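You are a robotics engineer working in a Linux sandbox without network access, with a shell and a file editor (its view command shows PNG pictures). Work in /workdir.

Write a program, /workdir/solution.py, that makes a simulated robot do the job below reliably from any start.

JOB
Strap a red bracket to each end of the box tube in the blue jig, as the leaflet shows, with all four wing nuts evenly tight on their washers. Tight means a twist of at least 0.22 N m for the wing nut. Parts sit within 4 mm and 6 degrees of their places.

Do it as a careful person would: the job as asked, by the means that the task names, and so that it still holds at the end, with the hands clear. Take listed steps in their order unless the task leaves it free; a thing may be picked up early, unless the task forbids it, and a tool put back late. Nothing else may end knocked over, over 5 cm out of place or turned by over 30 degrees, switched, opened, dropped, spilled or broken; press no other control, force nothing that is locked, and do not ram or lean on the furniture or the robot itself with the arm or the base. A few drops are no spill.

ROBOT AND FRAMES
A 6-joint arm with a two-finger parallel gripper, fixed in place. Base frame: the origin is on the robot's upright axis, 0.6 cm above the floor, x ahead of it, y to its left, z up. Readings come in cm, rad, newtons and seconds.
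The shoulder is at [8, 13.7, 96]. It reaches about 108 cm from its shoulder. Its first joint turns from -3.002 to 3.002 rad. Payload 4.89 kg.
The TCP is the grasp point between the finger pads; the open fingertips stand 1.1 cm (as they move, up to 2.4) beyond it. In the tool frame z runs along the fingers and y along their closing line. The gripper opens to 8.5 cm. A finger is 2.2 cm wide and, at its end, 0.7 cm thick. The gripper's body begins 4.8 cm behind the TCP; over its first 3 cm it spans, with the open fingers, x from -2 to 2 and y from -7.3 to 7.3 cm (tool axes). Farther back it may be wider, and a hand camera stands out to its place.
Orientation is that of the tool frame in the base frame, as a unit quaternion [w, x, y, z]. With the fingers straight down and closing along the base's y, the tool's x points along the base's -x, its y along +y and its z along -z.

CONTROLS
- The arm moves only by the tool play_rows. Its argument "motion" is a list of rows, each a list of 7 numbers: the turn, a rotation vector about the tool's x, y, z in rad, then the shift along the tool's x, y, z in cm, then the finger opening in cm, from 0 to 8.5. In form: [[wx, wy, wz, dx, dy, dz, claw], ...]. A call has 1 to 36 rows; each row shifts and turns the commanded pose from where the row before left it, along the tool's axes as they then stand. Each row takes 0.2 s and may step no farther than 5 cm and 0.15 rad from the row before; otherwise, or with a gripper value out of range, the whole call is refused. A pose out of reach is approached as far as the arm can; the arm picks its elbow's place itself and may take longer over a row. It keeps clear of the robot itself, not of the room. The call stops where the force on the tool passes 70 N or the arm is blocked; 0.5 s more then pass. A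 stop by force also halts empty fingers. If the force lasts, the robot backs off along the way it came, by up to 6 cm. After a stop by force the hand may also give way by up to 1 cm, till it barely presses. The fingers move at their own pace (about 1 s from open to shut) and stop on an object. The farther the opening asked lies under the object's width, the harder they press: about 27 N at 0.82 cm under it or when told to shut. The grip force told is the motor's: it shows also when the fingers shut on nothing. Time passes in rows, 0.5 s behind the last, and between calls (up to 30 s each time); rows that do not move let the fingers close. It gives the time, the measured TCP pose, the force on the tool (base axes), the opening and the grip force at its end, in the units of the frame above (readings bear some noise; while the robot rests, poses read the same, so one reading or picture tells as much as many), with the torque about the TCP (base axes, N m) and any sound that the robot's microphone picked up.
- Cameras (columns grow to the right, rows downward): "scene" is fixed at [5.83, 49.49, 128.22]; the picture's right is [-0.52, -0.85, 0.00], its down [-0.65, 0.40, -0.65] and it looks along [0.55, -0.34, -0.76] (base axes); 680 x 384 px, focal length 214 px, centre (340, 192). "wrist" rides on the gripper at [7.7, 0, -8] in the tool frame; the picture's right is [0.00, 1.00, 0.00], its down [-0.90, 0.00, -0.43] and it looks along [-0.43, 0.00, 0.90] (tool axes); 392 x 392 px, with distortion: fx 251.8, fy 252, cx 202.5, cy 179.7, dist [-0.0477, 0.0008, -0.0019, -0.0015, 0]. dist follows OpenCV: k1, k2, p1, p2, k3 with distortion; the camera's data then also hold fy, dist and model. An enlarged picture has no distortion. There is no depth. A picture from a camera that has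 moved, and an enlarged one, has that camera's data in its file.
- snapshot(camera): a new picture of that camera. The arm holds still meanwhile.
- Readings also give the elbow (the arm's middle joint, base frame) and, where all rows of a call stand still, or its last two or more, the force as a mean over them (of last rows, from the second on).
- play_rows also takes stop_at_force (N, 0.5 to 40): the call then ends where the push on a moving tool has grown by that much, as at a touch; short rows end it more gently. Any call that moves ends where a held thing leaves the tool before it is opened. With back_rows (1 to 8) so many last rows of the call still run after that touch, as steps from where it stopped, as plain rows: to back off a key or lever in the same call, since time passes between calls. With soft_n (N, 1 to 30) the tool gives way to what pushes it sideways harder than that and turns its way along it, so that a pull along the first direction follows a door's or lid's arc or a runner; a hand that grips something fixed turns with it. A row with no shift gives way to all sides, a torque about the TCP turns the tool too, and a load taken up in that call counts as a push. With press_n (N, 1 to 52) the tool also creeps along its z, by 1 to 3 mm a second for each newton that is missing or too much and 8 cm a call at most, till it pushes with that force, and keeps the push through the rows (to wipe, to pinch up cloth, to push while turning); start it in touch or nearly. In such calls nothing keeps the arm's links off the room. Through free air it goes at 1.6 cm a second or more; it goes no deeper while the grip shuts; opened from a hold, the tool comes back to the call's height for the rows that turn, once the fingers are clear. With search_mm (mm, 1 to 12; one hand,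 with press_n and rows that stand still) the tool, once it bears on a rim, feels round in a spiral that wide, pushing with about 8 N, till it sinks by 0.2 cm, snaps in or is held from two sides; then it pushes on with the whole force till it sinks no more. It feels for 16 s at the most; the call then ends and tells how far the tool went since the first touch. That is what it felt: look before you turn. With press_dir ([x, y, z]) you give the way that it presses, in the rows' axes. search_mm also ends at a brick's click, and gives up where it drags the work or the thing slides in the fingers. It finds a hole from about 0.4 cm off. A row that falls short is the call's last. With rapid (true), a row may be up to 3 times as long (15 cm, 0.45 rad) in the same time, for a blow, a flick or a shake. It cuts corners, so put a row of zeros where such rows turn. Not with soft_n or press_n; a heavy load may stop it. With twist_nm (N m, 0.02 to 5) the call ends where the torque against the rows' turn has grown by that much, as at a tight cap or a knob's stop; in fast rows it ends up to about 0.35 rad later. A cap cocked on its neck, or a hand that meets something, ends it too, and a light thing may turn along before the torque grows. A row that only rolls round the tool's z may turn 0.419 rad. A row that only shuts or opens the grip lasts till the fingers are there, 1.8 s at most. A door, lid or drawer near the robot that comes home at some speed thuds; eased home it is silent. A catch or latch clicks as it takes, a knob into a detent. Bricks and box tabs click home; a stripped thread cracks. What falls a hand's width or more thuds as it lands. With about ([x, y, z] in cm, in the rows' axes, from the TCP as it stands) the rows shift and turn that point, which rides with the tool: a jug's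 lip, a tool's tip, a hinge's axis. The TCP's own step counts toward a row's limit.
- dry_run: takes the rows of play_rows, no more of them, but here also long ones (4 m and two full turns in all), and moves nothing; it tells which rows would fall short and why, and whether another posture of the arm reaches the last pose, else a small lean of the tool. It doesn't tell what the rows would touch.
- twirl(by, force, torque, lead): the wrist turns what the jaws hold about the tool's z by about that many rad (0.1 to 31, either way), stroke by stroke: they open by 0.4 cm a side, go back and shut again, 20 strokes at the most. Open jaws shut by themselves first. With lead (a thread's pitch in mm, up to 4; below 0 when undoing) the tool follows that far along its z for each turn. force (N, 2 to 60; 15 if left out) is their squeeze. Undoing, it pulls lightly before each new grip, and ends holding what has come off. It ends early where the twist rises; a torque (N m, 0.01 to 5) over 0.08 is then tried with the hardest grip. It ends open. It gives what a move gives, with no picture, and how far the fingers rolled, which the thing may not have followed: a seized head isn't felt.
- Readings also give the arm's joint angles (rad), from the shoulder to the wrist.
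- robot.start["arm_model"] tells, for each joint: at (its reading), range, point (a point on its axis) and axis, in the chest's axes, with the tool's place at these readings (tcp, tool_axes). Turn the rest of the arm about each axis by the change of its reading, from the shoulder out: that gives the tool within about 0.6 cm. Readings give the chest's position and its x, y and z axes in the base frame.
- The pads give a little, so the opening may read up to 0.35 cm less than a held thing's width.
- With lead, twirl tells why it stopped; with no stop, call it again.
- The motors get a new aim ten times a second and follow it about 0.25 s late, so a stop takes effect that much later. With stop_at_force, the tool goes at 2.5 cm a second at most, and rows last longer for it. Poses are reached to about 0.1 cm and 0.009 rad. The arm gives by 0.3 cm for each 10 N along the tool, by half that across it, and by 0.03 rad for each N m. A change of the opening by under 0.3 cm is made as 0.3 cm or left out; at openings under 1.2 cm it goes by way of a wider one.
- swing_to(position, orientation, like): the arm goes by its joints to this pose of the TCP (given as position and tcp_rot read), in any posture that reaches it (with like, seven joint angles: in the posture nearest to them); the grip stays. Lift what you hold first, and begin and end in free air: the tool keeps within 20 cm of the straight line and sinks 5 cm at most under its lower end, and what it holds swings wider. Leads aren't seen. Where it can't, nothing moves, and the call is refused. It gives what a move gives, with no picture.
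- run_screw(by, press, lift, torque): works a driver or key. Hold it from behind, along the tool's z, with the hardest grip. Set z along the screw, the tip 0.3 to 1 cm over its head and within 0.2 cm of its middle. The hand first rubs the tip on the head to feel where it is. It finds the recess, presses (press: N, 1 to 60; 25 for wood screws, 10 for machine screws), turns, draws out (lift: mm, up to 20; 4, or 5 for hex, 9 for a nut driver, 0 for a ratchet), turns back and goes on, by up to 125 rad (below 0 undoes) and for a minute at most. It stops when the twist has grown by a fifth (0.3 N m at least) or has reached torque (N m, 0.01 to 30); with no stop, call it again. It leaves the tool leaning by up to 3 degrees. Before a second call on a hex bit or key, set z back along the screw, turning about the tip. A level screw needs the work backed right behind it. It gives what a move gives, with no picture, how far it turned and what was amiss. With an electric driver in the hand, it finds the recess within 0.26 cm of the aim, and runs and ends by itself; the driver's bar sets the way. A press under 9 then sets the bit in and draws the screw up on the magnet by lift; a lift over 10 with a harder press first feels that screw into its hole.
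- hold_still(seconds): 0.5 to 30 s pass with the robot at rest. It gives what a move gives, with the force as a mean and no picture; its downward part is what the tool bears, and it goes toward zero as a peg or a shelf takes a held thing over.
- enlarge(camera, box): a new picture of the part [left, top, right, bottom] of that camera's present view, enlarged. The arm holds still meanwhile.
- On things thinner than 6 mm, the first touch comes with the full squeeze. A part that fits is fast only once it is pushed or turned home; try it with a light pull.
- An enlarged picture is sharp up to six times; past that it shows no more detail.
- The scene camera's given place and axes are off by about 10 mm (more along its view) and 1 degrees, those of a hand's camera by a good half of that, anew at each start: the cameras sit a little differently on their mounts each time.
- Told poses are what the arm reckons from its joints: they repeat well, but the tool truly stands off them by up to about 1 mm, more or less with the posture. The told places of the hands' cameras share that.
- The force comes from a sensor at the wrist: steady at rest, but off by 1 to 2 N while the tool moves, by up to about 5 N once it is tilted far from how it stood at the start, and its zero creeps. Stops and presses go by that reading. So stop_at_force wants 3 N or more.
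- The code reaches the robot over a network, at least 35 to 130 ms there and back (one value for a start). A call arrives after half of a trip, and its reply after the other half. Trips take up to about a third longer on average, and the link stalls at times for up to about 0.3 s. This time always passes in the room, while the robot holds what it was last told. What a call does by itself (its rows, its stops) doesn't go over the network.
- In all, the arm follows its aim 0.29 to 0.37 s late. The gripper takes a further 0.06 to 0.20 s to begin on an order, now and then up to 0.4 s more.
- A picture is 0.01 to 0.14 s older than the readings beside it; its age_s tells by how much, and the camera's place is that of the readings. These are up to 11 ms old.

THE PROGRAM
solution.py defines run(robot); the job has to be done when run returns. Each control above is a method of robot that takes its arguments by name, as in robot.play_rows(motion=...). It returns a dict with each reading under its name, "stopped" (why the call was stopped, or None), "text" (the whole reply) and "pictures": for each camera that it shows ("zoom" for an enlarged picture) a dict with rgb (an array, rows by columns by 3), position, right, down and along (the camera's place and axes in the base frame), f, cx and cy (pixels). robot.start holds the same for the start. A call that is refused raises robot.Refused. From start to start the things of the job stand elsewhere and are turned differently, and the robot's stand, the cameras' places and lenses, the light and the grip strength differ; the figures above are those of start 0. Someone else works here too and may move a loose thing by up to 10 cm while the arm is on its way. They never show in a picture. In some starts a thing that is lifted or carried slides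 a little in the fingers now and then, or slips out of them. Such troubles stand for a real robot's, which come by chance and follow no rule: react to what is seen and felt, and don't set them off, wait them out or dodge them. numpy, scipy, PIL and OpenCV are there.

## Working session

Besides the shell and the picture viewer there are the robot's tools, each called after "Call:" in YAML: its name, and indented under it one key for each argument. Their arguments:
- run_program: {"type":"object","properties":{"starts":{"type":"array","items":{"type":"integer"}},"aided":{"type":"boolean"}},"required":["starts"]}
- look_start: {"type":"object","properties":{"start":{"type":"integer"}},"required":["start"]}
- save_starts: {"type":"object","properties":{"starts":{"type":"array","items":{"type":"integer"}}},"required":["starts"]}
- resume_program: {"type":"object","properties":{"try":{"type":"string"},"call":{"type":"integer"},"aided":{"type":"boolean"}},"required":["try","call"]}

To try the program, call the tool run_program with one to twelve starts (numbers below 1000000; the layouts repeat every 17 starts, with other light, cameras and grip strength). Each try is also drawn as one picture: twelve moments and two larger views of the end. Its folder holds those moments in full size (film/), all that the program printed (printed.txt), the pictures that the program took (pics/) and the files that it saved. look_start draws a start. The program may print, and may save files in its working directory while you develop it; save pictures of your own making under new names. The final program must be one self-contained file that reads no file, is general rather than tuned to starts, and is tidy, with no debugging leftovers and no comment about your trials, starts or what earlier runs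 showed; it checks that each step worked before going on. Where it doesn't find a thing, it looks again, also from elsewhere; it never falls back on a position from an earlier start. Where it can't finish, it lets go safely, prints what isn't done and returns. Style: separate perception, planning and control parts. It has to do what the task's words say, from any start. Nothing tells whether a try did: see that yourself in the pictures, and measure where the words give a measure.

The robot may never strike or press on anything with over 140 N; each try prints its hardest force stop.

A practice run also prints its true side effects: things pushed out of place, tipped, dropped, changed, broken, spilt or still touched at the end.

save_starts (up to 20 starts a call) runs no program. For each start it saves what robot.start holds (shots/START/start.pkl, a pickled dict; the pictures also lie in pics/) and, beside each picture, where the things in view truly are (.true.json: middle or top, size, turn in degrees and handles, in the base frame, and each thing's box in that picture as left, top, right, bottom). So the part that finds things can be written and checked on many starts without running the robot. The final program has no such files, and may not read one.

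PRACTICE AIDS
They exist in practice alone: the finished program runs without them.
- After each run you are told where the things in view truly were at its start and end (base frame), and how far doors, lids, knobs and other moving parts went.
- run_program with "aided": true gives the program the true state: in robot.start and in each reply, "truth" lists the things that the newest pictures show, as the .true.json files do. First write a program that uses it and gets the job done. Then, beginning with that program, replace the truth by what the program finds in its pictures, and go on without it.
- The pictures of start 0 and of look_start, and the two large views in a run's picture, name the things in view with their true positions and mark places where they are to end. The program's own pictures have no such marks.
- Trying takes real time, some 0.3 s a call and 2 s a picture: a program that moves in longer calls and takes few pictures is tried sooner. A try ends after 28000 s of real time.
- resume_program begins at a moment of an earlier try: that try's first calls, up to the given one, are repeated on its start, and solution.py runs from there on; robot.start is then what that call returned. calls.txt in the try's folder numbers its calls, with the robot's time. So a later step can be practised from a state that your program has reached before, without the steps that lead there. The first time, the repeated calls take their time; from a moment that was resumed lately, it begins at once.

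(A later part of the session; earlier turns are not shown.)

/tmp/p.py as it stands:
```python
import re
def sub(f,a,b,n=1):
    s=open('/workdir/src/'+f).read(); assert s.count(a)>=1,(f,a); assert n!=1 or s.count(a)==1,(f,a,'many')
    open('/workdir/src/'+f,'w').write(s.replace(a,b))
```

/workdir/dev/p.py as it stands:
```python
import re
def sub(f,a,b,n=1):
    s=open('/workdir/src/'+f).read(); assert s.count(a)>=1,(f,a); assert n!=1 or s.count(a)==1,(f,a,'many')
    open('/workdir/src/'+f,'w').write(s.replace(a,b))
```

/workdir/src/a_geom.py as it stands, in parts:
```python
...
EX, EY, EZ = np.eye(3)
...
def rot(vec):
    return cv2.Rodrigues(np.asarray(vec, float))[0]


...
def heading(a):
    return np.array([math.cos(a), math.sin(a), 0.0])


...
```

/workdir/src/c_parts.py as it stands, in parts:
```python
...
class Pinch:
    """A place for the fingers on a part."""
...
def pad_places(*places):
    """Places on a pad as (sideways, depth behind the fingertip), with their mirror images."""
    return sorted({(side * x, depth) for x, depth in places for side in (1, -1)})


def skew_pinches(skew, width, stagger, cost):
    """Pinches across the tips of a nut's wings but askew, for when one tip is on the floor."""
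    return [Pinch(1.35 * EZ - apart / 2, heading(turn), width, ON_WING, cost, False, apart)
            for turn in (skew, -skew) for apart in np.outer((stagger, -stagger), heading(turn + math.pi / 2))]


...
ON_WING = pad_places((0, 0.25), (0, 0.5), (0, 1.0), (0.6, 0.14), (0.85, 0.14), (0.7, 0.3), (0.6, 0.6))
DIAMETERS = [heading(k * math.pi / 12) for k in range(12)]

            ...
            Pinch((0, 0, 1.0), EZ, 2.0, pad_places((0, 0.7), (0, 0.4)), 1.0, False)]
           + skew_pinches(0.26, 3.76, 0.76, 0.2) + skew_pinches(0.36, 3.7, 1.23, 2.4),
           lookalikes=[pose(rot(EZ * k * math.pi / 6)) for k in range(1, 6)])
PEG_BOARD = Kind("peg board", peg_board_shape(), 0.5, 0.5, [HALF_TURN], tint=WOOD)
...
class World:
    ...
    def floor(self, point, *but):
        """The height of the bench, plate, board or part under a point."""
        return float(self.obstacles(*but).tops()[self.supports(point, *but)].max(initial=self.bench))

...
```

```bash
cd /workdir && cat src/g2_grasp.py src/g3_seats.py; cat dev/t_nuts.py; cat dev/x13.py
```

```text
class Grasps:
    """All the ways to hold a kind of part: tool poses in the part's frame, and the room that the hand takes."""

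    PLAY = 0.5      # the least by which the fingers open wider than the part

    def __init__(self, kind):
        rows = []
        for pinch in kind.pinches:
            line, width = pinch.line, pinch.width
            room, shut = hand_boxes(width + self.PLAY, width), hand_boxes(width + 0.3)
            first = np.cross(line, np.cross(line, EZ if abs(line[2]) < 0.9 else EY))
            ways = [rot(line * k * math.pi / 18) @ first for k in range(36)] if pinch.approach is None else [pinch.approach]
            for z, side, (x, depth) in itertools.product(ways, (1, -1), pinch.places):
                R = frame_zx(z, np.cross(side * line, z))
                G = pose(R, pinch.middle - R @ (x, 0, fingertip(width) - depth))
                covered = pinch.second is None or (pinch.second @ z < 0 and abs(x + pinch.second @ R[:, 0]) < 0.9)
                if kind.round or (covered and shut.at(G).clearance(kind.shape.boxes, 0.5) > -0.1 * (pinch.second is not None)):
                    rows.append((room.at(G), G, width, pinch.cost + 0.1 / depth + 0.1 / (1.1 - abs(x)), pinch.firm, pinch.sag))
        hands, *columns = zip(*rows)
        self.poses, self.width, self.cost, self.firm, self.sag = map(np.array, columns)
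        self.hands, self.count = Boxes.join(hands), len(hands[0].middle)
        self.reach = np.array([fingertip(width) - 0.3 for width in self.width])

    def boxes(self, index):
        return self.hands[(np.reshape(index, (-1, 1)) * self.count + np.arange(self.count)).ravel()]


@dataclass
class Hop:
    """One pick and place."""
    grasp: np.ndarray       # the tool's pose in the part's frame
    width: float            # the part's width there
    target: np.ndarray      # where the part goes
    sag: float              # how far it may swing down on the way
    last: bool = False      # whether the target is a goal rather than a halt
    tips: bool = False      # whether the part is tipped upright before it is lifted
    rough: bool = False     # whether the grasp is a makeshift, on faces that may slope


class Planner:
    """Finds the grasps, and the halts for changing them, that bring a part to a goal."""

    HOP_COST = 2.0
    # A halt needs wider margins than the place where a part is, since it never comes to lie quite as planned.
    AT_START, AT_GOAL, AT_HALT = (-0.06, 0.01, 0.04), (0.01, 0.01, 0.04), (0.01, 0.25, 0.1)

    def __init__(self, kinematics, world):
        self.kin, self.world = kinematics, world
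        self._grasps = {}

    def grasps(self, kind):
        if kind not in self._grasps:
            self._grasps[kind] = Grasps(kind)
        return self._grasps[kind]

    def free_spots(self, thing, count, keep_clear=()):
        """Roomy places for a thing, some way apart, towards the bench's front; for what may tumble, not at its edge."""
        world, radius = self.world, max(3.5, thing.shape.radius)
        enough, from_edge = (1.2, 14) if thing.kind.small else (3.0, 0 if thing.kind is STRAP else 20)
        local = np.array(list(itertools.product(np.arange(-46, 28, 1.5), BENCH[0, 1] + radius + np.arange(1.6, 24, 1.1))))
        spots = apply(world.jig, np.column_stack([local, np.full(len(local), -PLATE)]))
        others = Boxes.join([world.obstacles(thing)[1:], Boxes.around([square(spot, 7) for spot in keep_clear])])
        room = others.distance(spots + 0.4 * EZ) - radius
        detour = np.linalg.norm(spots - thing.middle, axis=1) + np.abs(local[:, 0])
        merit = np.minimum(room, enough) - 0.02 * detour - 0.12 * np.abs(local[:, 1] - BENCH[0, 1] - from_edge)
        chosen, least = [], min(-0.25 * radius, room.max() - 1.5)
        for k in np.argsort(-merit):
            if room[k] > least and len(chosen) < count and all(norm(spots[k] - s) > 9 for s in chosen):
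                chosen.append(spots[k])
        return chosen

    def lay_outs(self, thing, rests, spots, headings=12):
        """(cost, pose) for the thing lying free at these spots."""
        others, first = self.world.obstacles(thing)[1:], azimuth(self.world.jig[:3, 0])
        poses = [(cost, thing.shape.resting(rot(EZ * (first + 2 * math.pi * k / headings)) @ R, spot, spot[2]))
                 for spot in spots for R, cost in rests if cost is not None for k in range(headings)]
        return [(cost, T) for cost, T in poses if thing.shape.boxes.at(T).clearance(others) > 0.7]

    def _rough_costs(self, grasps, T):
        """The least that each grasp can cost with the part at T, going by the tool's tilt and its reach."""
        tools = T @ grasps.poses
        z, tcp = tools[:, :3, 2], tools[:, :3, 3]
        tilt = np.arccos(np.clip(-z[:, 2], -1, 1))
        tip = tcp[:, 2] + grasps.reach * z[:, 2] - 1.1 * np.abs(tools[:, 2, 0]) - (grasps.width / 2 + 1) * np.abs(tools[:, 2, 1])
        wrist = np.linalg.norm(tcp - self.kin.hand * z - self.kin.base, axis=1)
        possible = (tilt < rad(78)) & (tip > self.world.bench) & (wrist < self.kin.upper + self.kin.fore + self.kin.link)
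        return np.where(possible, 0.15 * tilt + 0.5 * tilt ** 2 + 0.3 * tilt ** 4, np.inf)

    def _true_costs(self, thing, T, rough, margins):
        """The rough costs, with what nearness to obstacles and to the joints' limits adds to them.

        margins are the least gaps to the floor and to other things, and the least angle left to the joints.
        """
        grasps, obstacles = self.grasps(thing.kind), self.world.obstacles(thing)
        costs, index, joints = np.full(len(rough), np.inf), [], []
        for k in np.nonzero(np.isfinite(rough))[0]:
            tool = T @ grasps.poses[k]
            q = self.kin.inverse(tool)
            if q is not None and self.kin.inverse(shifted(tool, 8 * EZ)) is not None:
                index.append(k)
                joints.append(q)
        if not index:
            return costs
        hands, joints = grasps.boxes(index).at(T), np.array(joints)
        floors = self.world.supports(apply(T, thing.shape.middle), thing)
        below = hands.gaps(obstacles[floors], 0.1).reshape(len(index), -1).min(1)
        beside = hands.gaps(obstacles[~floors], 0.6).reshape(len(index), -1).min(1)
        spare = np.minimum(joints - self.kin.limits[:, 0], self.kin.limits[:, 1] - joints).min(1)
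        for k, q, low, near, left in zip(index, joints, below, beside, spare):
            if np.greater((low, near, left), margins).all() and self.kin.boxes(q).clearance(obstacles, 0.6) > 0.3:
                costs[k] = rough[k] + 3 * (0.6 - near) ** 2 + 2 * max(0.0, 0.3 - left) + 5 * max(0.0, -low)
        return costs

    def next_hop(self, thing, goals, spots, firm=True):
        """The first hop of the cheapest way to one of the goals, given as (cost, pose), with halts at these spots.

        None if there is no way.
        """
        grasps = self.grasps(thing.kind)
        stations = [(np.inf, thing.pose), *goals, *self.lay_outs(thing, thing.kind.rests, spots)]
        fees = np.array([fee + sum(np.abs(T - halt).max() < 0.6 for halt in thing.halts) for fee, T in stations])
        is_goal = np.isin(np.arange(len(stations)), 1 + np.arange(len(goals)))
        costs = np.array([self._rough_costs(grasps, T) for _, T in stations], np.float32)
        if firm:
            costs[np.ix_(is_goal, ~grasps.firm)] = np.inf
        costs[0] += self._miss_costs(thing, thing.pose @ grasps.poses)
        checked = set()
        while True:
            way = self._cheapest_way(costs, grasps.cost + self.HOP_COST, fees, is_goal)
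            if way is None:
                return None
            fresh = [s for s in (0, way[-1][1], *(s for _, s in way)) if s not in checked]
            if not fresh:
                g, s = way[0]
                DEV("plan", thing.kind.name, len(checked), "checked;", [(round(math.degrees(math.acos(-(stations[a][1] @ grasps.poses[k])[2, 2] * .99999))), round(math.degrees(math.acos(-(stations[b][1] @ grasps.poses[k])[2, 2] * .99999))), float(grasps.width[k]), round(float(costs[a, k] + costs[b, k] + grasps.cost[k] + fees[b]), 1)) for a, (k, b) in zip([0] + [x for _, x in way], way)])  # DEV
                return Hop(grasps.poses[g], float(grasps.width[g]), stations[s][1], float(grasps.sag[g]),
                           bool(is_goal[s] and firm), bool(grasps.firm[g] and self._needs_tipping(thing, thing.pose)))
            s, T = fresh[0], stations[fresh[0]][1]
            margins = self.AT_START if s == 0 else self.AT_GOAL if is_goal[s] else self.AT_HALT
            costs[s] = self._true_costs(thing, T, costs[s], margins)
            for P in thing.kind.tipped_up(T, (1, 0.66, 0.33)) if self._needs_tipping(thing, T) else []:
                tipping = np.where(grasps.firm & np.isfinite(self._rough_costs(grasps, P)), costs[s], np.inf)
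                costs[s, grasps.firm] = self._true_costs(thing, P, tipping, margins)[grasps.firm]
            checked.add(s)

    @staticmethod
    def _needs_tipping(thing, T):
        """A strap that is lifted by a level bolt swings round it, so it is stood up on the bench first."""
        return thing.kind is STRAP and T[2, 2] < 0.9

    def hop_to_stand(self, nut, keep_clear=()):
        """The next hop towards having a nut upright in the open; it may be let go askew, as it rights itself."""
        for count in (2, 5):
            spots = self.free_spots(nut, count, keep_clear)
            goals = [(2 * up + 4 * tilt ** 2, nut.shape.resting(T[:3, :3] @ rot(EX * tilt), T[:3, 3], T[2, 3] + up))
                     for _, T in self.lay_outs(nut, NUT.rests[:1], spots) if self._leaves_hub_free(nut, T)
                     for tilt in (0, 0.25, -0.25, 0.45, -0.45) for up in (0, 0.4)]
            hop = self.next_hop(nut, goals, spots, firm=False)
            if hop:
                return hop
        return None

    def hop_aside(self, thing):
        """A hop that takes a thing out into the open, or None."""
        if thing.kind is NUT:
            return self.hop_to_stand(thing)
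        return self.next_hop(thing, self.lay_outs(thing, thing.kind.rests, self.free_spots(thing, 4)), [], firm=False)

    def _leaves_hub_free(self, nut, T):
        """Whether a nut that stands at T can be taken by its hub, even when the brackets are in their places."""
        grasps = self.grasps(NUT)
        space = Space(self.kin, Boxes.join([self.world.obstacles(nut)[1:], ASSEMBLY.at(self.world.jig)]), HUB + 1)
        return any(space.clearance(T @ grasp) > 0.4 for grasp in grasps.poses[grasps.firm])

    def rough_hop(self, thing):
        """A hop that takes a thing by whatever the fingers can get at, and carries it to a free spot as it hangs."""
        obstacles, points = self.world.obstacles(thing), apply(thing.pose, thing.shape.filling())
        outward, options = azimuth(thing.middle - self.kin.base), []
        leans = [(0, 0)] + [(tilt, side) for tilt in (0.25, 0.4, 0.55, 0.7, 0.9) for side in np.linspace(-1.6, 1.6, 9)]
        for centre, (tilt, side), roll in itertools.product([thing.middle, *thing.boxes.middle], leans, range(24)):
            R = frame_zx(heading(outward + side) * math.sin(tilt) - EZ * math.cos(tilt), heading(roll * math.pi / 12))
            for cost, width, place in self._rough_pinches((points - centre) @ R):
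                tool = pose(R, centre + R @ place)
                cost += tilt + 0.1 * norm(centre - thing.middle) + self._miss_costs(thing, tool[None])[0]
                options.append((cost, width, tool))
        targets = self.lay_outs(thing, [(thing.kind.toppled(thing.pose[:3, :3]), 0)], self.free_spots(thing, 4))
        for _, width, tool in sorted(options, key=lambda option: option[0]):
            space, grasp = Space(self.kin, obstacles, width + Grasps.PLAY), inv(thing.pose) @ tool
            way_in = all(space.clearance(shifted(tool, -back * tool[:3, 2])) > 0.05 for back in (0, 1.5, 5))
            if way_in and space.front.at(tool).distance(points).min() > 0.1:
                for _, T in targets:
                    if space.clearance(shifted(T @ grasp, 2 * EZ)) > 1:
                        DEV("rough hop", thing.kind.name, width, tool[:3, 2])  # DEV
                        return Hop(grasp, width, T, min(7.0, thing.shape.radius - 1), rough=True)
        return None

    def shove(self, thing):
        """A push with the shut fingertips that gives a thing more room, as (tool pose, its shift, the thing's), or None."""
        points, obstacles = apply(thing.pose, thing.shape.filling()), self.world.obstacles(thing)
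        low, space, moves = points[:, 2].min(), Space(self.kin, obstacles, 0.0), []
        walls = obstacles[obstacles.tops() > low + 0.4].grown(-0.2)
        for turn in azimuth(thing.pose[:3, 0]) + np.arange(16) * math.pi / 8 if low < self.world.bench + 2.5 else []:
            rooms = [np.minimum(walls.distance(points[::5] + far * heading(turn)), 3.0) for far in range(7)]
            moves += [(rooms[far].mean() - rooms[0].mean(), far * heading(turn)) for far in (2, 4, 6)
                      if np.min(rooms[1:far + 1]) > 0 and self.world.on_bench(thing.middle + far * heading(turn), 5.0)]
        for gain, shift in sorted(moves, key=lambda move: -move[0]):
            stroke = shift + 0.45 * unit(shift)
            in_vain = any(norm(start - thing.middle) < 0.7 and way @ unit(shift) > 0.9 for start, way in thing.shoves)
            for tool in self._behind(points, unit(shift), space.front) if gain > 0.12 and not in_vain else []:
                path = [shifted(tool, share * stroke + up * EZ) for up in (0, 4) for share in np.linspace(0, 1, 7)]
                if all(space.clearance(T) > 0.04 for T in path):
                    DEV("rough shove", thing.kind.name, gain, shift @ self.world.jig[:3, :3], tool[:3, 2], tool[2, 3] - fingertip(0) - low)  # DEV
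                    return tool, stroke, shift
        return None

    def _behind(self, points, way, hand):
        """Yields tool poses from which the fingertips soon meet a body when they go this way."""
        low, middle = points[:, 2].min(), points.mean(0)
        outward, across = unit((middle - self.kin.base) * (1, 1, 0)), np.cross(EZ, way)
        for lean, height, side, x in itertools.product((0 * way, 0.5 * way, 0.5 * outward, outward), (0.45, 0.06, 1.3, 2.2),
                                                       (0, 0.6, -0.6, 1.2, -1.2), (across, -across, way, -way)):
            R, tip = frame_zx(lean - EZ, x), np.append(middle[:2], low + height + 0.9 * norm(lean)) + side * across
            met = points[(np.abs((points - tip) @ across) < 0.6) & (points[:, 2] > tip[2] + 0.1 + 0.1 * height)]
            if len(met):
                tool = pose(R, tip + way * ((met - tip) @ way).min() - R[:, 2] * fingertip(0))
                for back in np.arange(1.0, 4.1, 0.3):
                    if hand.at(shifted(tool, -back * way)).distance(points[::2]).min() > 0.3:
                        yield shifted(tool, -back * way)
                        break

    @staticmethod
    def _rough_pinches(points):
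        """Yields (cost, width, place of the TCP) for pinches on a body whose points are given in the tool's axes."""
        points = points[np.abs(points[:, 0]) < 1.4]
        for depth in (0.7, 0.35, 0.0, -0.35):
            between = points[(np.abs(points[:, 0]) < 1.1) & (points[:, 2] < depth)]
            if len(between) > 8:
                left, right = between[between[:, 1].argmin()], between[between[:, 1].argmax()]
                width, bite = right[1] - left[1], depth - between[:, 2].min()
                flare = np.ptp(points[points[:, 2] < depth + 0.3, 1]) - width
                if width < 7.5:
                    yield (angle_between(right - left, EY) + 0.5 / bite + 2 * flare + 0.1 * width, width,
                           (0, (left + right)[1] / 2, depth - fingertip(width)))

    @staticmethod
    def _miss_costs(thing, tools):
        """What these tool poses cost extra for being like ones that have failed, or for meeting a washer's flats alike."""
        costs, lines = np.zeros(len(tools)), np.arctan2(tools[:, 1, 1], tools[:, 0, 1])
        for miss in thing.misses:
            costs += 1.5 * ((tools[:, :3, :3] * miss[:3, :3]).sum((1, 2)) > 2.8)
            costs += 2.0 * (thing.kind is WASHER) * (np.abs(wrap(lines - azimuth(miss[:3, 1]), math.pi / 4)) < rad(7.5))
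        return costs

    @staticmethod
    def _cheapest_way(costs, grasp_fees, fees, is_goal):
        """(grasp, station) pairs that lead from station 0 to a goal in three hops at most."""
        ahead, layers, best, hops = np.where(is_goal, fees, np.inf), [], np.inf, 0
        while len(layers) < 3 and best > (len(layers) + 1) * grasp_fees.min():
            arriving = costs + ahead[:, None].astype(np.float32)
            leaving = costs + (arriving.min(0) + grasp_fees).astype(np.float32)
            layers.append((leaving, arriving))
            if leaving[0].min() < best:
                best, hops = leaving[0].min(), len(layers)
            ahead = np.where(is_goal, np.inf, leaving.min(1) + fees)
        way, station = [], 0
        for leaving, arriving in layers[:hops][::-1]:
            grasp = int(leaving[station].argmin())
            station = int(arriving[:, grasp].argmin())
            way.append((grasp, station))
        return way or None


@dataclass
class Seat:
    """A part's place in the assembly."""
    name: str
    stage: int              # its step in the leaflet
    kind: Kind
    place: np.ndarray       # in the jig's frame
    entry: float            # the height from which the part is lowered
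    push: float             # the force with which it is lowered
    play: float = 0.15      # by how much the aim is changed when it does not go in
    drop: float = 0.0       # how far above its place it is let go, so that the fingers touch nothing
    part: Thing = None
    tries: int = 0          # the picks, good and bad, spent on it

    def takes(self, thing, world):
        """Whether a thing sits here."""
        if self.kind is NUT:
            offset = apply(inv(world.jig @ self.place), thing.pose[:3, 3])
            return norm(offset[:2]) < 0.6 and -1.0 < offset[2] < 0.25 and thing.pose[2, 2] > 0.99
        shift, turn = self.kind.miss(thing.pose, world.jig @ self.place)
        return shift < 0.39 and turn < rad(5.5)

    def holds_down(self, other):
        """Whether this seat has a part that keeps another seat's part in its place."""
        apart = norm((self.place - other.place)[:2, 3])
        return self.part is not None and self.stage > other.stage and apart < max(s.kind.shape.radius for s in (self, other))

    def aim(self, world):
        """The pose to bring a part to; what goes over the bolts is aimed at them as they stand."""
        T = world.jig @ self.place
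        if self.kind in (STRAP, TUBE):
            return T
        tips = apply(self.strap(world).pose, [(s * BOLT_X, 0, BOLT_TOP) for s in (1, -1)])
        if self.kind is BRACKET:
            line = tips[0] - tips[1]
            return pose(frame_zx(EZ, line * (line @ T[:3, 0])), (*(tips.mean(0) + 0.03 * T[:3, 1])[:2], T[2, 3]))
        return pose(T[:3, :3], (*min(tips, key=lambda tip: norm(tip - T[:3, 3]))[:2], T[2, 3]))

    def strap(self, world):
        return min(world.all(STRAP), key=lambda strap: norm(strap.middle - apply(world.jig, self.place[:3, 3])))

    def goals(self, world):
        turns = [pose(rot(EZ * k * math.pi / 6)) for k in range(12)] if self.kind is NUT else self.kind.twins
        return [(0.0, shifted(self.aim(world) @ turn, self.drop * EZ)) for turn in turns]


def leaflet_seats():
    """All seats in the leaflet's order. That of a nut is the tip of its bolt."""
    ends = (("left", -1), ("right", 1))
    bolts = [(f"{end} {side}", s * POCKET_X, y) for end, s in ends for side, y in (("rear", BOLT_X), ("front", -BOLT_X))]

    def across(s, x, z):
        return pose(rot(EZ * -s * math.pi / 2), (s * x, 0, z))

    return ([Seat(f"{end} strap", 1, STRAP, across(s, POCKET_X + 0.04, 0), 2.5, 8, 0.25) for end, s in ends]
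            + [Seat("tube", 2, TUBE, pose(None, (0, 0, BAR + TUBE_HEIGHT / 2)), 3.6, 12, 0.25)]
            + [Seat(f"{end} bracket", 3, BRACKET, across(s, POCKET_X, BRACKET_TOP), 3.7, 4, drop=0.5) for end, s in ends]
            + [Seat(f"{bolt} washer", 4, WASHER, pose(None, (x, y, BRACKET_TOP + WASHER_HEIGHT / 2)), 2.1, 4, drop=0.35)
               for bolt, x, y in bolts]
            + [Seat(f"{bolt} wing nut", 5, NUT, pose(None, (x, y, THREAD_TOP)), 1.6, 4) for bolt, x, y in bolts])


exec(open('/workdir/dev/lib.py').read())
G={}; OUT=[]
def DEV(*a): OUT.append(str(a[-1]).replace(' ','') if a[0]=='plan' else 'ROUGH')
for s in map(int,sys.argv[1:]):
    L=survey_log(s); J=L['J']; W=truth_world(uniq(L['things']),J); W.surveyed=True; kin=Kinematics(pickle.load(open(f'/workdir/shots/{s}/start.pkl','rb')))
    P=Planner(kin,W); P._grasps=G; t=time.time(); OUT.clear()
    zone = Boxes.join([JIG.boxes.at(W.jig).grown(2.5), *(strap.boxes for strap in W.loose(STRAP))])
    def go(n):
        hop=P.hop_to_stand(n,[sp for st in W.loose(STRAP)[:1] for sp in P.free_spots(st,1)]) or P.rough_hop(n)
        OUT.append(f"{apply(inv(J),n.middle)[:2].round().astype(int).tolist()}>{apply(inv(J),hop.target[:3,3])[:2].round().astype(int).tolist() if hop else None};".replace(' ',''))
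        if hop: n.pose=hop.target
    early=W.near(zone,2.5,[NUT])
    for n in early: go(n)
    OUT.append('|')
    for seat in leaflet_seats()[:9]:
        th=min(W.loose(seat.kind),key=lambda t:norm(t.middle-seat.aim(W)[:3,3]),default=None)
        if th is None: continue
        th.pose=J@seat.place; th.fitted=True
    for n in sorted(W.all(NUT),key=lambda n:n not in early):
        if n.pose[2,2]<0.8: go(n)
        W.things.remove(n)
    print(s,round(time.time()-t),' '.join(OUT))
def body(robot):
    job=Job(robot,leaflet_seats()); arm,W,H,P=job.arm,job.world,job.handler,job.planner
    job.scout.get_bearings()
    V=[(0.26,0.0),(0.20,0.0),(0.15,0.0),(0.10,0.0),(0.15,-0.06),(0.10,-0.06),(0.15,0.06)]
    n=[0]; cur=[None]
    def rolled(w): return abs(w.pose[2,2])<0.03 and 0.3<abs(w.pose[2,0])<0.4
    def step():
        if n[0]>=28: return True
        if cur[0] not in W.things: cur[0]=min(W.all(NUT),key=lambda t:norm(t.middle-apply(W.jig,(5,-12,0))))
        w=cur[0]=job.scout.locate(cur[0])
        loc=apply(inv(W.jig),w.middle)
        if not rolled(w) or W.obstacles(w)[1:].distance(w.middle)[0]<3.9 or not -14.5<loc[1]<-8:
            spots=P.free_spots(w,1)
            job.shift(w,P.next_hop(w,P.lay_outs(w,[r for r in NUT.rests if r[1]==0.3],spots),spots,False)); return False
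        skew,c=V[n[0]%7]; T=w.pose
        s=np.sign(T[2,0]); x=s*T[:3,0]; up=T[:3,1]*np.sign(T[2,1])
        line=x*math.cos(skew)-up*math.sin(skew); z=-(up*math.cos(skew)+x*math.sin(skew))
        width=3.76*math.cos(skew)+0.32*math.sin(skew)+0.04
        opts=[]
        for sg in (1,-1):
            tool=pose(frame_zx(z,np.cross(sg*line,z)),apply(T,(0,0,1.35)))
            tool=shifted(tool,z*(finger_boxes(width).at(tool).lowest()-W.bench-c)/-z[2])
            q=arm.kin.inverse(tool)
            if q is not None: opts.append((abs(q[5]),tool))
        tool=min(opts,key=lambda o:o[0])[1]; n[0]+=1
        w.misses=[tool]
        try: H.pick(w,Hop(inv(T)@tool,width,T,0.0),False)
        except Setback as e:
            DEV('TRIAL',skew,c,'miss',e); raise
        o=[arm.opening,arm.squeeze]; A=arm.aim
        B=turned(A,W.jig[:3,0]*0.5); st=None
        for k in range(2):
            st=st or arm.line(B) or arm.line(A)
        arm.rest(6)
        ok=H.holding() and not st
        DEV('TRIAL',skew,c,'HELD' if ok else 'LOST',H.width,*o,'->',arm.opening,arm.squeeze)
        if not ok: raise Setback('lost')
        home=(apply(W.jig,(loc[0],-11.6,0))-w.middle)*(1,1,0)
        arm.line(shifted(A,home)); arm.feel(shifted(tool,home+0.08*EZ),4.0,0.5); w.misses=[]; H.release()
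        return False
    job.persist(step,70)
def run(robot): DEV_run(body,robot)
DEV_LIMIT=2400
```

```bash
cd /workdir && cat src/j_job.py src/h_arm.py
```

```text
# ======================================================================
# The job
# ======================================================================

def sight_jig(arm, eye):
    """The jig's rough pose from the fixed camera or, failing that, from the hand's as the hand turns on the spot."""
    def pictures():
        yield Picture(arm.robot.start["pictures"]["scene"])
        for turn in (0, 1.3, -2.6):
            arm.line(turned(arm.aim, EZ * turn))
            yield eye.take()

    for picture in pictures():
        T, score = fit_jig(picture, blue_patches(picture))
        if score > 0.3:
            return upright_jig(T)
    raise Impasse("the blue jig was not found")


class Job:
    """Takes the leaflet's steps in their order, and checks each of them."""

    TRIES = 24      # how often a step is taken up at most

    def __init__(self, robot, seats):
        self.seats, self.troubles, self.upset = seats, (Setback, robot.Refused, np.linalg.LinAlgError), False
        self.arm = Arm(robot)
        eye = Eye(self.arm)
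        self.world = World(sight_jig(self.arm, eye))
        self.pilot, self.planner = Pilot(self.arm, self.world), Planner(self.arm.kin, self.world)
        self.scout, self.handler = Scout(self.pilot, eye), Handler(self.pilot, eye)
        self.wrench = Wrench(self.handler)

    def do(self):
        try:
            self.prepare()
            if not self.persist(self.advance, self.TRIES * len(self.seats)):
                raise Impasse("there were too many setbacks")
            self.persist(self.inspect, 2)
        finally:
            self.persist(self.stand_back, 3)

    def persist(self, step, tries):
        """Repeats a step, clearing up after setbacks, until it tells that it is done. Tells if it came to that."""
        for _ in range(tries):
            try:
                if self.upset:
                    self.handler.recover()
                    self.upset = False
                if self.world.fallen in self.world.things:
                    self.scout.locate(self.world.fallen)
                DEV_state(self)  # DEV
                if step():
                    return True
            except self.troubles as trouble:
                print(f"Setback: {trouble}.")
                DEV("SETBACK", trouble)  # DEV
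                self.upset = True
        return False

    def prepare(self):
        if not self.persist(self.scout.get_bearings, 3):
            raise Impasse("the workplace could not be surveyed")
        passed = []
        self.persist(lambda: self.clear_nut(passed), self.TRIES)

    def clear_nut(self, passed):
        """A step towards having no loose nut on the jig, next to it or among the straps. Tells if none is left."""
        world = self.world
        zone = Boxes.join([JIG.boxes.at(world.jig).grown(2.5), *(strap.boxes for strap in world.loose(STRAP))])

        def in_the_way(nut):
            return nut in world.near(zone, 2.5) and not any(gap(nut.pose, halt)[0] < 2.5 for halt in nut.halts)

        nuts = [nut for nut in world.all(NUT) if in_the_way(nut) and passed.count(nut) < 4]
        if not nuts:
            return True
        nut = self.scout.locate(min(nuts, key=passed.count))
        passed.append(nut)
        if in_the_way(nut):
            reserved = [spot for strap in world.loose(STRAP)[:1] for spot in self.planner.free_spots(strap, 1)]
            self.shift(nut, self.planner.hop_to_stand(nut, reserved))
            self.scout.locate(nut)
        return False

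    def advance(self):
        """Does the next thing that the assembly needs. Tells if it needs nothing more."""
        seat = self.next_seat()
        if seat is None:
            return self.tighten_round()
        DEV("=====", seat.name, self.arm.reply["time_s"])  # DEV
        seat.tries += 1
        if seat.tries > self.TRIES:
            raise Impasse(f"the {seat.name} could not be put in place")
        try:
            self.fill(seat)
        finally:
            self.doubt_washer()
        return False

    def doubt_washer(self):
        """Has the washer looked at again on which the next nut is to go; that bears out all that is under it."""
        seat = next((seat for seat in self.seats if seat.part is None), None)
        if seat is not None and seat.kind is NUT:
            self.world.disturb(NUT.shape.boxes.at(self.world.jig @ seat.place), 1.0, [WASHER])

    def next_seat(self):
        """The first seat that lacks its part. Parts that later ones hold in place are not checked again."""
        for seat in reversed(self.seats):
            if not any(later.holds_down(seat) for later in self.seats):
                self.check(seat)
        return next((seat for seat in self.seats if seat.part is None), None)

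    def check(self, seat):
        """Looks whether a seat still has its part, if that may have been disturbed."""
        part = seat.part
        if part and not part.exact:
            height = part.pose[2, 3]
            if not (self.scout.examine(part, 0.8) and seat.takes(part, self.world)):
                part.fitted, part.exact, seat.part = False, False, None
            elif part.kind is NUT:
                part.pose[2, 3] = height    # the count of its turns is finer than the pictures

    def fill(self, seat):
        """A step towards having a part in this seat."""
        world = self.world
        if seat.kind not in (STRAP, TUBE) and not seat.strap(world).exact:
            self.scout.examine(seat.strap(world), 0.8)
        thing = self.fetch(seat)
        if not seat.takes(thing, world):
            for other in map(self.scout.locate, self.hindrances(thing, seat)):
                return self.shift(other, self.planner.hop_aside(other))
            hop = self.plan(thing, seat)
            if hop is None or not hop.last:
                return self.shift(thing, hop)
            self.handler.pick(thing, hop, True)
            if thing.kind is NUT:
                self.wrench.start(hop.target, seat)
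            else:
                self.handler.insert(hop.target, seat)
                self.scout.examine(thing)
        if thing.exact and seat.takes(thing, world):
            seat.part, thing.fitted = thing, True
            if thing.kind is NUT:
                self.wrench.run_down(thing)

    def fetch(self, seat):
        """A loose part for a seat, looked at closely: one that is in it already, the one last handled, or the nearest."""
        world = self.world
        loose = world.loose(seat.kind) or [self.scout.search(seat.kind)]
        if loose[0] is None:
            raise Impasse(f"no loose {seat.kind.name} was found")
        return self.scout.locate(min(loose, key=lambda thing: (
            not seat.takes(thing, world), thing is not self.handler.last, norm(thing.middle - seat.aim(world)[:3, 3]))))

    def hindrances(self, thing, seat):
        """The other loose parts that lie on a thing, or in its seat."""
        poses = [shifted(T, up * EZ) for T in (thing.pose, seat.aim(self.world)) for up in (0.3, 1.5, 4.0)]
        above = Boxes.join([thing.shape.boxes.at(T) for T in poses])
        return [other for other in self.world.near(above, 0.0) if other is not thing and not other.fitted]

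    def plan(self, thing, seat):
        """The next hop of a thing on its way to a seat; None if there is none, or if such hops keep failing."""
        planner, goals = self.planner, seat.goals(self.world)
        if len(thing.misses) % 4 == 3 and thing.kind is not WASHER:
            return None
        if thing.kind is NUT:
            return planner.next_hop(thing, goals, []) or planner.hop_to_stand(thing)
        return (planner.next_hop(thing, goals, planner.free_spots(thing, 3))
                or planner.next_hop(thing, goals, planner.free_spots(thing, 8)))

    def shift(self, thing, hop):
        """Takes a thing to a halt in the open. Without a planned hop, rough grasps and pushes take turns."""
        if hop is None:
            thing.makeshifts += 1
            hop = self.planner.rough_hop(thing)
            push = (hop is None or (thing.makeshifts % 3 == 0) == thing.kind.small) and self.planner.shove(thing)
            if push:
                return self.handler.shove(thing, *push)
        if hop is None:
            self.world.disturb(thing.boxes, 6.0, (thing.kind, *BOARDS))
            thing.misses.clear()
            raise Setback(f"there is no way to get hold of the {thing.kind.name}")
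        self.handler.pick(thing, hop, False)
        self.handler.lay(hop)

    def tighten_round(self):
        """Gives each nut a little more, so that the brackets stay level. Tells if all have twice proved tight."""
        nuts = [seat.part for seat in self.seats if seat.kind is NUT]
        for pair in (nuts[:1:-1], nuts[:2]):
            if min(nut.proofs for nut in pair) < 2:
                for nut in pair:
                    self.wrench.tighten(nut)
        self.wrench.leave()
        return min(nut.proofs for nut in nuts) >= 2

    def inspect(self):
        """Looks whether the brackets, and with them all that they clamp, have kept their places under the tightening."""
        for seat in self.seats:
            if seat.kind is BRACKET and seat.part:
                seat.part.exact = False
                self.check(seat)
        return True

    def stand_back(self):
        """Puts down what the hand may still hold, and takes it clear of the work."""
        self.handler.recover()
        return self.scout.view(self.world.jig[:3, 3], (36, 44), (70, 55), (0, 40, -40))


def shortcomings(seats):
    """What is left undone, in words."""
    return ([f"the {seat.name} is not in its place" for seat in seats if seat.part is None]
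            + [f"the {seat.name} is not tight" for seat in seats if seat.kind is NUT and seat.part and seat.part.proofs < 2])


def run(robot):
    seats = leaflet_seats()
    try:
        Job(robot, seats).do()
    except Exception as trouble:
        print(f"Stopped: {trouble}.")
        DEV(__import__("traceback").format_exc())  # DEV
    undone = shortcomings(seats)
    print(f"Not done: {'; '.join(undone)}." if undone else "Both brackets are strapped on, and all four wing nuts are tight.")
# ======================================================================
# Control: the arm and the hand's camera
# ======================================================================

class Setback(Exception):
    """A step did not work out; it may be tried anew."""


class Impasse(Exception):
    """The job cannot go on."""


class Arm:
    """Moves the tool to poses given in the base frame, and keeps the latest readings."""

    GIVE = 0.03     # cm that the arm yields along the tool for each newton

    def __init__(self, robot):
        self.robot = robot
        self.kin = Kinematics(robot.start)
        self._take(robot.start)
        self.aim, self.claw = self.pose, min(self.opening, 8.5)

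    def _take(self, reply):
        w, x, y, z = reply["tcp_rot"]
        self.pose = pose(Rotation.from_quat([x, y, z, w]).as_matrix(), reply["position"])
        self.force, self.torque = np.array(reply["wrist_force"], float), np.array(reply["torque"], float)
        self.opening, self.squeeze = reply["opening"], reply["finger_force"]
        self.stopped, self.text = reply["stopped"], reply["text"]
        self.reply = reply  # DEV

    def play(self, poses, **options):
        """Leads the tool through the poses, a row each. Gives why it stopped early, or None."""
        for first in range(0, len(poses), 36):
            part = [self.aim, *poses[first:first + 36]]
            steps = [inv(a) @ b for a, b in itertools.pairwise(part)]
            rows = np.array([[*rotvec(D[:3, :3]), *D[:3, 3], self.claw] for D in steps])
            rapid = not options and np.linalg.norm(rows[:, :3], axis=1).max() > 0.148
            self._take(self.robot.play_rows(motion=rows.round(6).tolist(), **({"rapid": True} if rapid else options)))
            self.aim = part[-1]
            if self.stopped or "out of reach" in self.text:
                self.aim = self.pose
                break
            if "press_n" in options:
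                crept = apply(inv(self.aim), self.pose[:3, 3]) * ((1, 1, 1) if "search_mm" in options else EZ)
                self.aim = self.aim @ pose(None, crept - EZ * self.GIVE * (self.force @ self.aim[:3, 2]))
        return self.stopped

    def follow(self, poses):
        """Goes along a route that should be free."""
        if self.play(poses) or gap(self.pose, poses[-1])[0] > 1.5:
            self.aim = self.pose
            raise Setback(f"a move was cut short ({self.stopped})")
        self.aim = blend(self.aim, self.pose, 0.5)

    def line(self, T, step=2.5, **options):
        shift, turn = gap(self.aim, T)
        return self.play([blend(self.aim, T, s) for s in eased(max(shift / step, turn / 0.1))], **options)

    def settle(self, T):
        """Goes to a pose close by, and makes up for what the first move leaves."""
        self.line(T)
        for _ in range(2):
            shift, turn = gap(T, self.pose)
            if shift > 0.07 or turn > 0.008:
                self.aim = self.pose
                self.line(T)

    def feel(self, T, force=4.0, slow=0.7):
        """Goes straight to T, the last of the way slowly, unless it touches something first. Tells if it did.

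        A jolt can pass for a touch, so only a stop that comes twice at the same place counts.
        """
        start, last = self.aim, -1.0
        length = gap(start, T)[0]
        for _ in range(6):
            done = (self.aim - start)[:3, 3] @ unit((T - start)[:3, 3])
            if done < last + 0.06:
                break
            marks, last = [done], done
            while marks[-1] < length - 1e-6:
                brisk = len(marks) > (4 if done else 1) and marks[-1] + 0.4 < length - slow
                marks.append(min(length, marks[-1] + (0.4 if brisk else 0.12)))
            if len(marks) < 2 or not self.play([blend(start, T, m / length) for m in marks[1:]], stop_at_force=force):
                return False
        return True

    def grip(self, opening):
        self.claw = float(np.clip(opening, 0, 8.5))
        self.play([self.aim] * 2)

    def rest(self, seconds=0.5):
        self._take(self.robot.hold_still(seconds=seconds))


class Eye:
    """The camera on the hand."""

    def __init__(self, arm):
        self.arm = arm
        shot = arm.robot.snapshot(camera="wrist")["pictures"]["wrist"]
        self.whole = Picture(shot)
        self.told_mount = inv(arm.pose) @ self.whole.told
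        self.correction = np.eye(4)

    @property
    def mount(self):
        return self.told_mount @ self.correction

    def take(self, middle=None, half=185.0):
        """A picture of the square around a pixel of the whole view."""
        half = float(np.clip(half, 33, 185))
        u, v = np.clip(self.whole.size / 2 if middle is None else middle, half, self.whole.size - half).tolist()
        box = [int(u - half), int(v - half), int(u + half), int(v + half)]
        picture = Picture(self.arm.robot.enlarge(camera="wrist", box=box)["pictures"]["zoom"], self.correction)
        picture.tool = picture.told @ inv(self.told_mount)
        opening = self.arm.opening
        picture.hand = Boxes.join([finger_boxes(opening).grown(0.08), knuckle_boxes(opening).grown(0.1)]).at(picture.tool)
        DEV_picture(picture, self)  # DEV
        return picture

    def frame(self, points, border=1.0):
        """A picture that just holds these points with a border (cm) around them."""
        self.whole.camera = self.arm.pose @ self.mount
        uv = np.clip(self.whole.project(points), 0, self.whole.size)
        half = np.ptp(uv, axis=0).max() / 2 + border * self.whole.pixels_per_cm(points.mean(0))
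        return self.take((uv.min(0) + uv.max(0)) / 2, half)
```

```bash
cd /workdir && cp -r src /tmp/src_before_skew && python - <<'EOF'
exec(open('/workdir/dev/p.py').read())
sub('c_parts.py','''def skew_pinches(skew, width, stagger, cost):
    """Pinches across the tips of a nut's wings but askew, for when one tip is on the floor."""
    return [Pinch(1.35 * EZ - apart / 2, heading(turn), width, ON_WING, cost, False, apart)
''','''def skew_pinches(skew, places, cost):
    """Pinches across the tips of a nut's wings but askew, for when one tip is on the floor."""
    width, stagger, _ = rot(EZ * skew) @ (3.8, -0.32, 0)
    return [Pinch(1.35 * EZ - apart / 2, heading(turn), width, places, cost, False, apart)
''')
sub('c_parts.py','''           + skew_pinches(0.26, 3.76, 0.76, 0.2) + skew_pinches(0.36, 3.7, 1.23, 2.4),
''','''           + skew_pinches(0.19, AT_TIP, 0.2) + skew_pinches(0.27, ON_WING, 2.4),
''')
sub('c_parts.py','''DIAMETERS = [''','''AT_TIP = pad_places((0, 0.23), (0.6, 0.23), (0.85, 0.23), (0.85, 0.15))
DIAMETERS = [''')
EOF
cat dev/lib.py | head -60; cat src/f_kin.py | sed -n 1,50p
```

```text
import pickle,sys,glob,time
for _f in sorted(glob.glob('/workdir/src/*.py')): exec(compile(open(_f).read(),_f,'exec'))
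np.set_printoptions(precision=3,suppress=True,linewidth=170)
def draw(pic,items,sc=2,screens=None,label=None):
    im=cv2.resize(pic.rgb[:,:,::-1],None,fx=sc,fy=sc,interpolation=cv2.INTER_CUBIC if sc>=1 else cv2.INTER_AREA)
    for k,(sh,T) in enumerate(items):
        i,w,uv,n=pic.edges(sh,T,screens)
        for p,m in zip((uv+.5)*sc-.5,n):
            t=np.array([m[1],-m[0]])*1.0
            cv2.line(im,tuple(((p-t)*16).round().astype(int)),tuple(((p+t)*16).round().astype(int)),[(0,255,255),(255,0,255),(0,255,0),(255,255,0)][k%4],1,cv2.LINE_AA,4)
    if label: cv2.putText(im,label,(4,14),0,0.45,(0,0,0),3); cv2.putText(im,label,(4,14),0,0.45,(255,255,255),1)
    return im
def sheet(ims,n,out='/workdir/v/a.png'):
    H=max(i.shape[0] for i in ims);W=max(i.shape[1] for i in ims)
    ims=[np.pad(i,((0,H-i.shape[0]),(0,W-i.shape[1]),(0,0))) for i in ims]
    while len(ims)%n: ims.append(ims[0]*0)
    cv2.imwrite(out,np.vstack([np.hstack(ims[i:i+n]) for i in range(0,len(ims),n)]))
def measure(build,P,obs,reach=(0.3,0.2,0.15,0.1,0.07,0.05,0.05),fixed=(),prior=0.15):
    """obs: list of [picture,T]; each picture has its own free pose. Fits the parameters in P."""
    from scipy.spatial import cKDTree
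    keys=[k for k in P if k not in fixed]; P=dict(P)
    for r in reach:
        sh=build(**P); D=[]
        feat=lambda s:np.hstack([s.points,(s.side1+s.side2)*2,np.abs(s.tangents)])
        for k in keys:
            s2=build(**{**P,k:P[k]+1e-3}); d,j=cKDTree(feat(s2)).query(feat(sh))
            dd=s2.points[j]-sh.points; dd-=sh.tangents*(dd*sh.tangents).sum(1)[:,None]; dd/=1e-3; dd[np.linalg.norm(dd,axis=1)>5]=0; D.append(dd)
        D=np.array(D); n=len(keys); N=n+6*len(obs); Js=[];ms=[];ws=[]
        for k,(pic,T) in enumerate(obs):
            i,w,uv,nr=pic.edges(sh,T); mid=apply(T,sh.middle); px=max(2,r*pic.pixels_per_cm(mid))
            m,ds=find_edges(pic,uv,nr,px); pts=apply(T,sh.points[i]); g=edge_gradient(pic,pts,nr)
            J=np.zeros((len(i),N)); J[:,:n]=np.einsum('kpi,pi->pk',D[:,i],g@T[:3,:3]); J[:,n+6*k:n+6*k+3]=np.cross(pts-mid,g); J[:,n+6*k+3:n+6*k+6]=g
            Js.append(J/px);ms.append(m/px);ws.append(w*ds)
        J,m,w0=map(np.concatenate,(Js,ms,ws)); x=np.zeros(N)
        for wd in (1,.6,.4,.3):
            w=w0/(1+((m-J@x)/wd)**2)**2; x=np.linalg.solve(J.T@(J*w[:,None])+np.diag([prior**-2*.3]*n+[1]*(N-n)),J.T@(w*m))
        for k,v in zip(keys,x): P[k]+=v
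        for k,o in enumerate(obs): o[1]=shifted(turned(o[1],x[n+6*k:n+6*k+3],apply(o[1],sh.middle)),x[n+6*k+3:n+6*k+6])
    print({k:round(float(v),3) for k,v in P.items()}); return P
def logpic(e,D=np.eye(4)):
    t,r,p=e; pic=Picture(p,D); w,x,y,z=r['tcp_rot']; pic.tool=pose(Rotation.from_quat([x,y,z,w]).as_matrix(),r['position']); pic.r=r
    pic.hand=Boxes.join([finger_boxes(r['opening']),knuckle_boxes(r['opening'])]).grown(.2).at(pic.tool); return pic
D3=pose(rot([-0.006,-0.007,0.002]),[0.105,-0.352,0.916])
def mkpic(e,D=None):
    rgb=cv2.imdecode(e['png'],1); t=e['told']
    p=Picture(dict(rgb=rgb,along=t[:3,2],right=t[:3,0],position=t[:3,3],f=e['f'],cx=e['centre'][0]+.5,cy=e['centre'][1]+.5))
    p.camera=e['camera'] if D is None else t@D; p.tool=e['tool']; o=e['opening']; p.opening=o
    p.hand=Boxes.join([finger_boxes(o).grown(0.08), knuckle_boxes(o).grown(0.1)]).at(p.tool); return p
def survey_log(s):
    f=[g for k in ('009','010','011') for g in glob.glob(f'/workdir/runs/{k}_start{s}/log.pkl')][0]; L=pickle.load(open(f,'rb'))
    c=[e for e in L['events'] if e['name']=='cal'][0]; L['J'],L['D'],L['mount']=c['J'],c['D'],c['mount']
    L['things']=list({(t['name'],tuple(t['centre'])):t for v in L['truth'].values() for t in v}.values())
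    L['P']=[mkpic(e,c['D']) for e in L['pics']]; return L
def DEV(*a): print(*a)
exec(open('/workdir/dev/truthw.py').read())
KINDS={k.name:k for k in list(globals().values()) if isinstance(k,Kind)}
def load(run):
    return pickle.load(open(sorted(glob.glob(f'/workdir/runs/*{run}/log.pkl'))[-1],'rb'))
def ev_world(e):
    W=World(e['jig']); W.things=[Thing(KINDS[n],T) for n,T in e['world']]; return W
# ======================================================================
# Planning: the arm's kinematics and the room it takes up
# ======================================================================

def fingertip(opening):
    """How far the fingertips stand beyond the TCP; they swing on an arc."""
    return math.sqrt(5.7 ** 2 - (opening / 2 - 0.55) ** 2) - 3.27


def finger_boxes(opening, sweep=None):
    """The two fingers in the tool frame; with sweep, all the room they take on the way to that opening."""
    other = opening if sweep is None else sweep
    y0, y1, z = min(opening, other) / 2, max(opening, other) / 2, max(fingertip(opening), fingertip(other))
    return Boxes.around(mirrored(block((-1.1, 1.1), (y0, y1 + 0.75), (z - 3.8, z)), "y")
                        + mirrored(block((-0.9, 0.9), (y1 + 0.7, y1 + 1.25), (z - 3.8, z - 0.6)), "y"))


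def knuckle_boxes(opening):
    y, z = opening / 2, fingertip(opening)
    return Boxes.around(mirrored(block((-1.5, 1.5), (y, y + 3.2), (z - 6.0, z - 3.8)), "y")
                        + mirrored(block((-2, 2), (0.6 * y, max(6.3, y + 3.1)), (-10.5, z - 5.6)), "y")
                        + [block((-2, 2), (-3, 3), (-10.5, -4.8))])


HAND_BODY = Boxes.join([
    Boxes.around([block((-3.8, 3.8), (-3.8, 3.8), (-19, -8.6)), block((-5.7, -3), (-1.5, 1.5), (-12.3, -7.7)),
                  block((3, 8), (-0.8, 0.8), (-12.5, -9))]),
    Boxes.around([block((-1.7, 1.7), (-2.2, 2.2), (-3.0, 0.5))]).at(pose(rot(EY * -0.443), (7.7, 0, -7.9)))])


def hand_boxes(opening, sweep=None):
    return Boxes.join([finger_boxes(opening, sweep), knuckle_boxes(opening).grown(0.15), HAND_BODY.grown(0.4)])


class Kinematics:
    """Closed-form kinematics of the six-joint arm in its elbow-up, wrist-out posture."""

    JOINTS = [0, 1, 3, 4, 5, 6]
    # Balls (middle, radius) that enclose the hand with room to spare.
    BALLS = np.array([(0, 0, -20, 6.3), (0, 0, -13, 7), (0, 4, -6, 6), (0, -4, -6, 6), (0, 0, 0, 8), (8, 0, -9, 6)])

    def __init__(self, start):
        model = start["arm_model"]
        point = np.array(model["point"])[self.JOINTS]
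        sideways = heading(model["at"][0] + math.pi / 2)
        self.base = point[0] + start["chest position"]
        self.limits = np.array(model["range"])[self.JOINTS] + (0.06, -0.06)
        self.limits[2, 0], self.limits[4] = 0.25, (0.3, 2.8)
        self.upper = norm(np.cross(point[2] - point[1], sideways))
        self.fore = norm(np.cross(point[3] - point[2], sideways))
```

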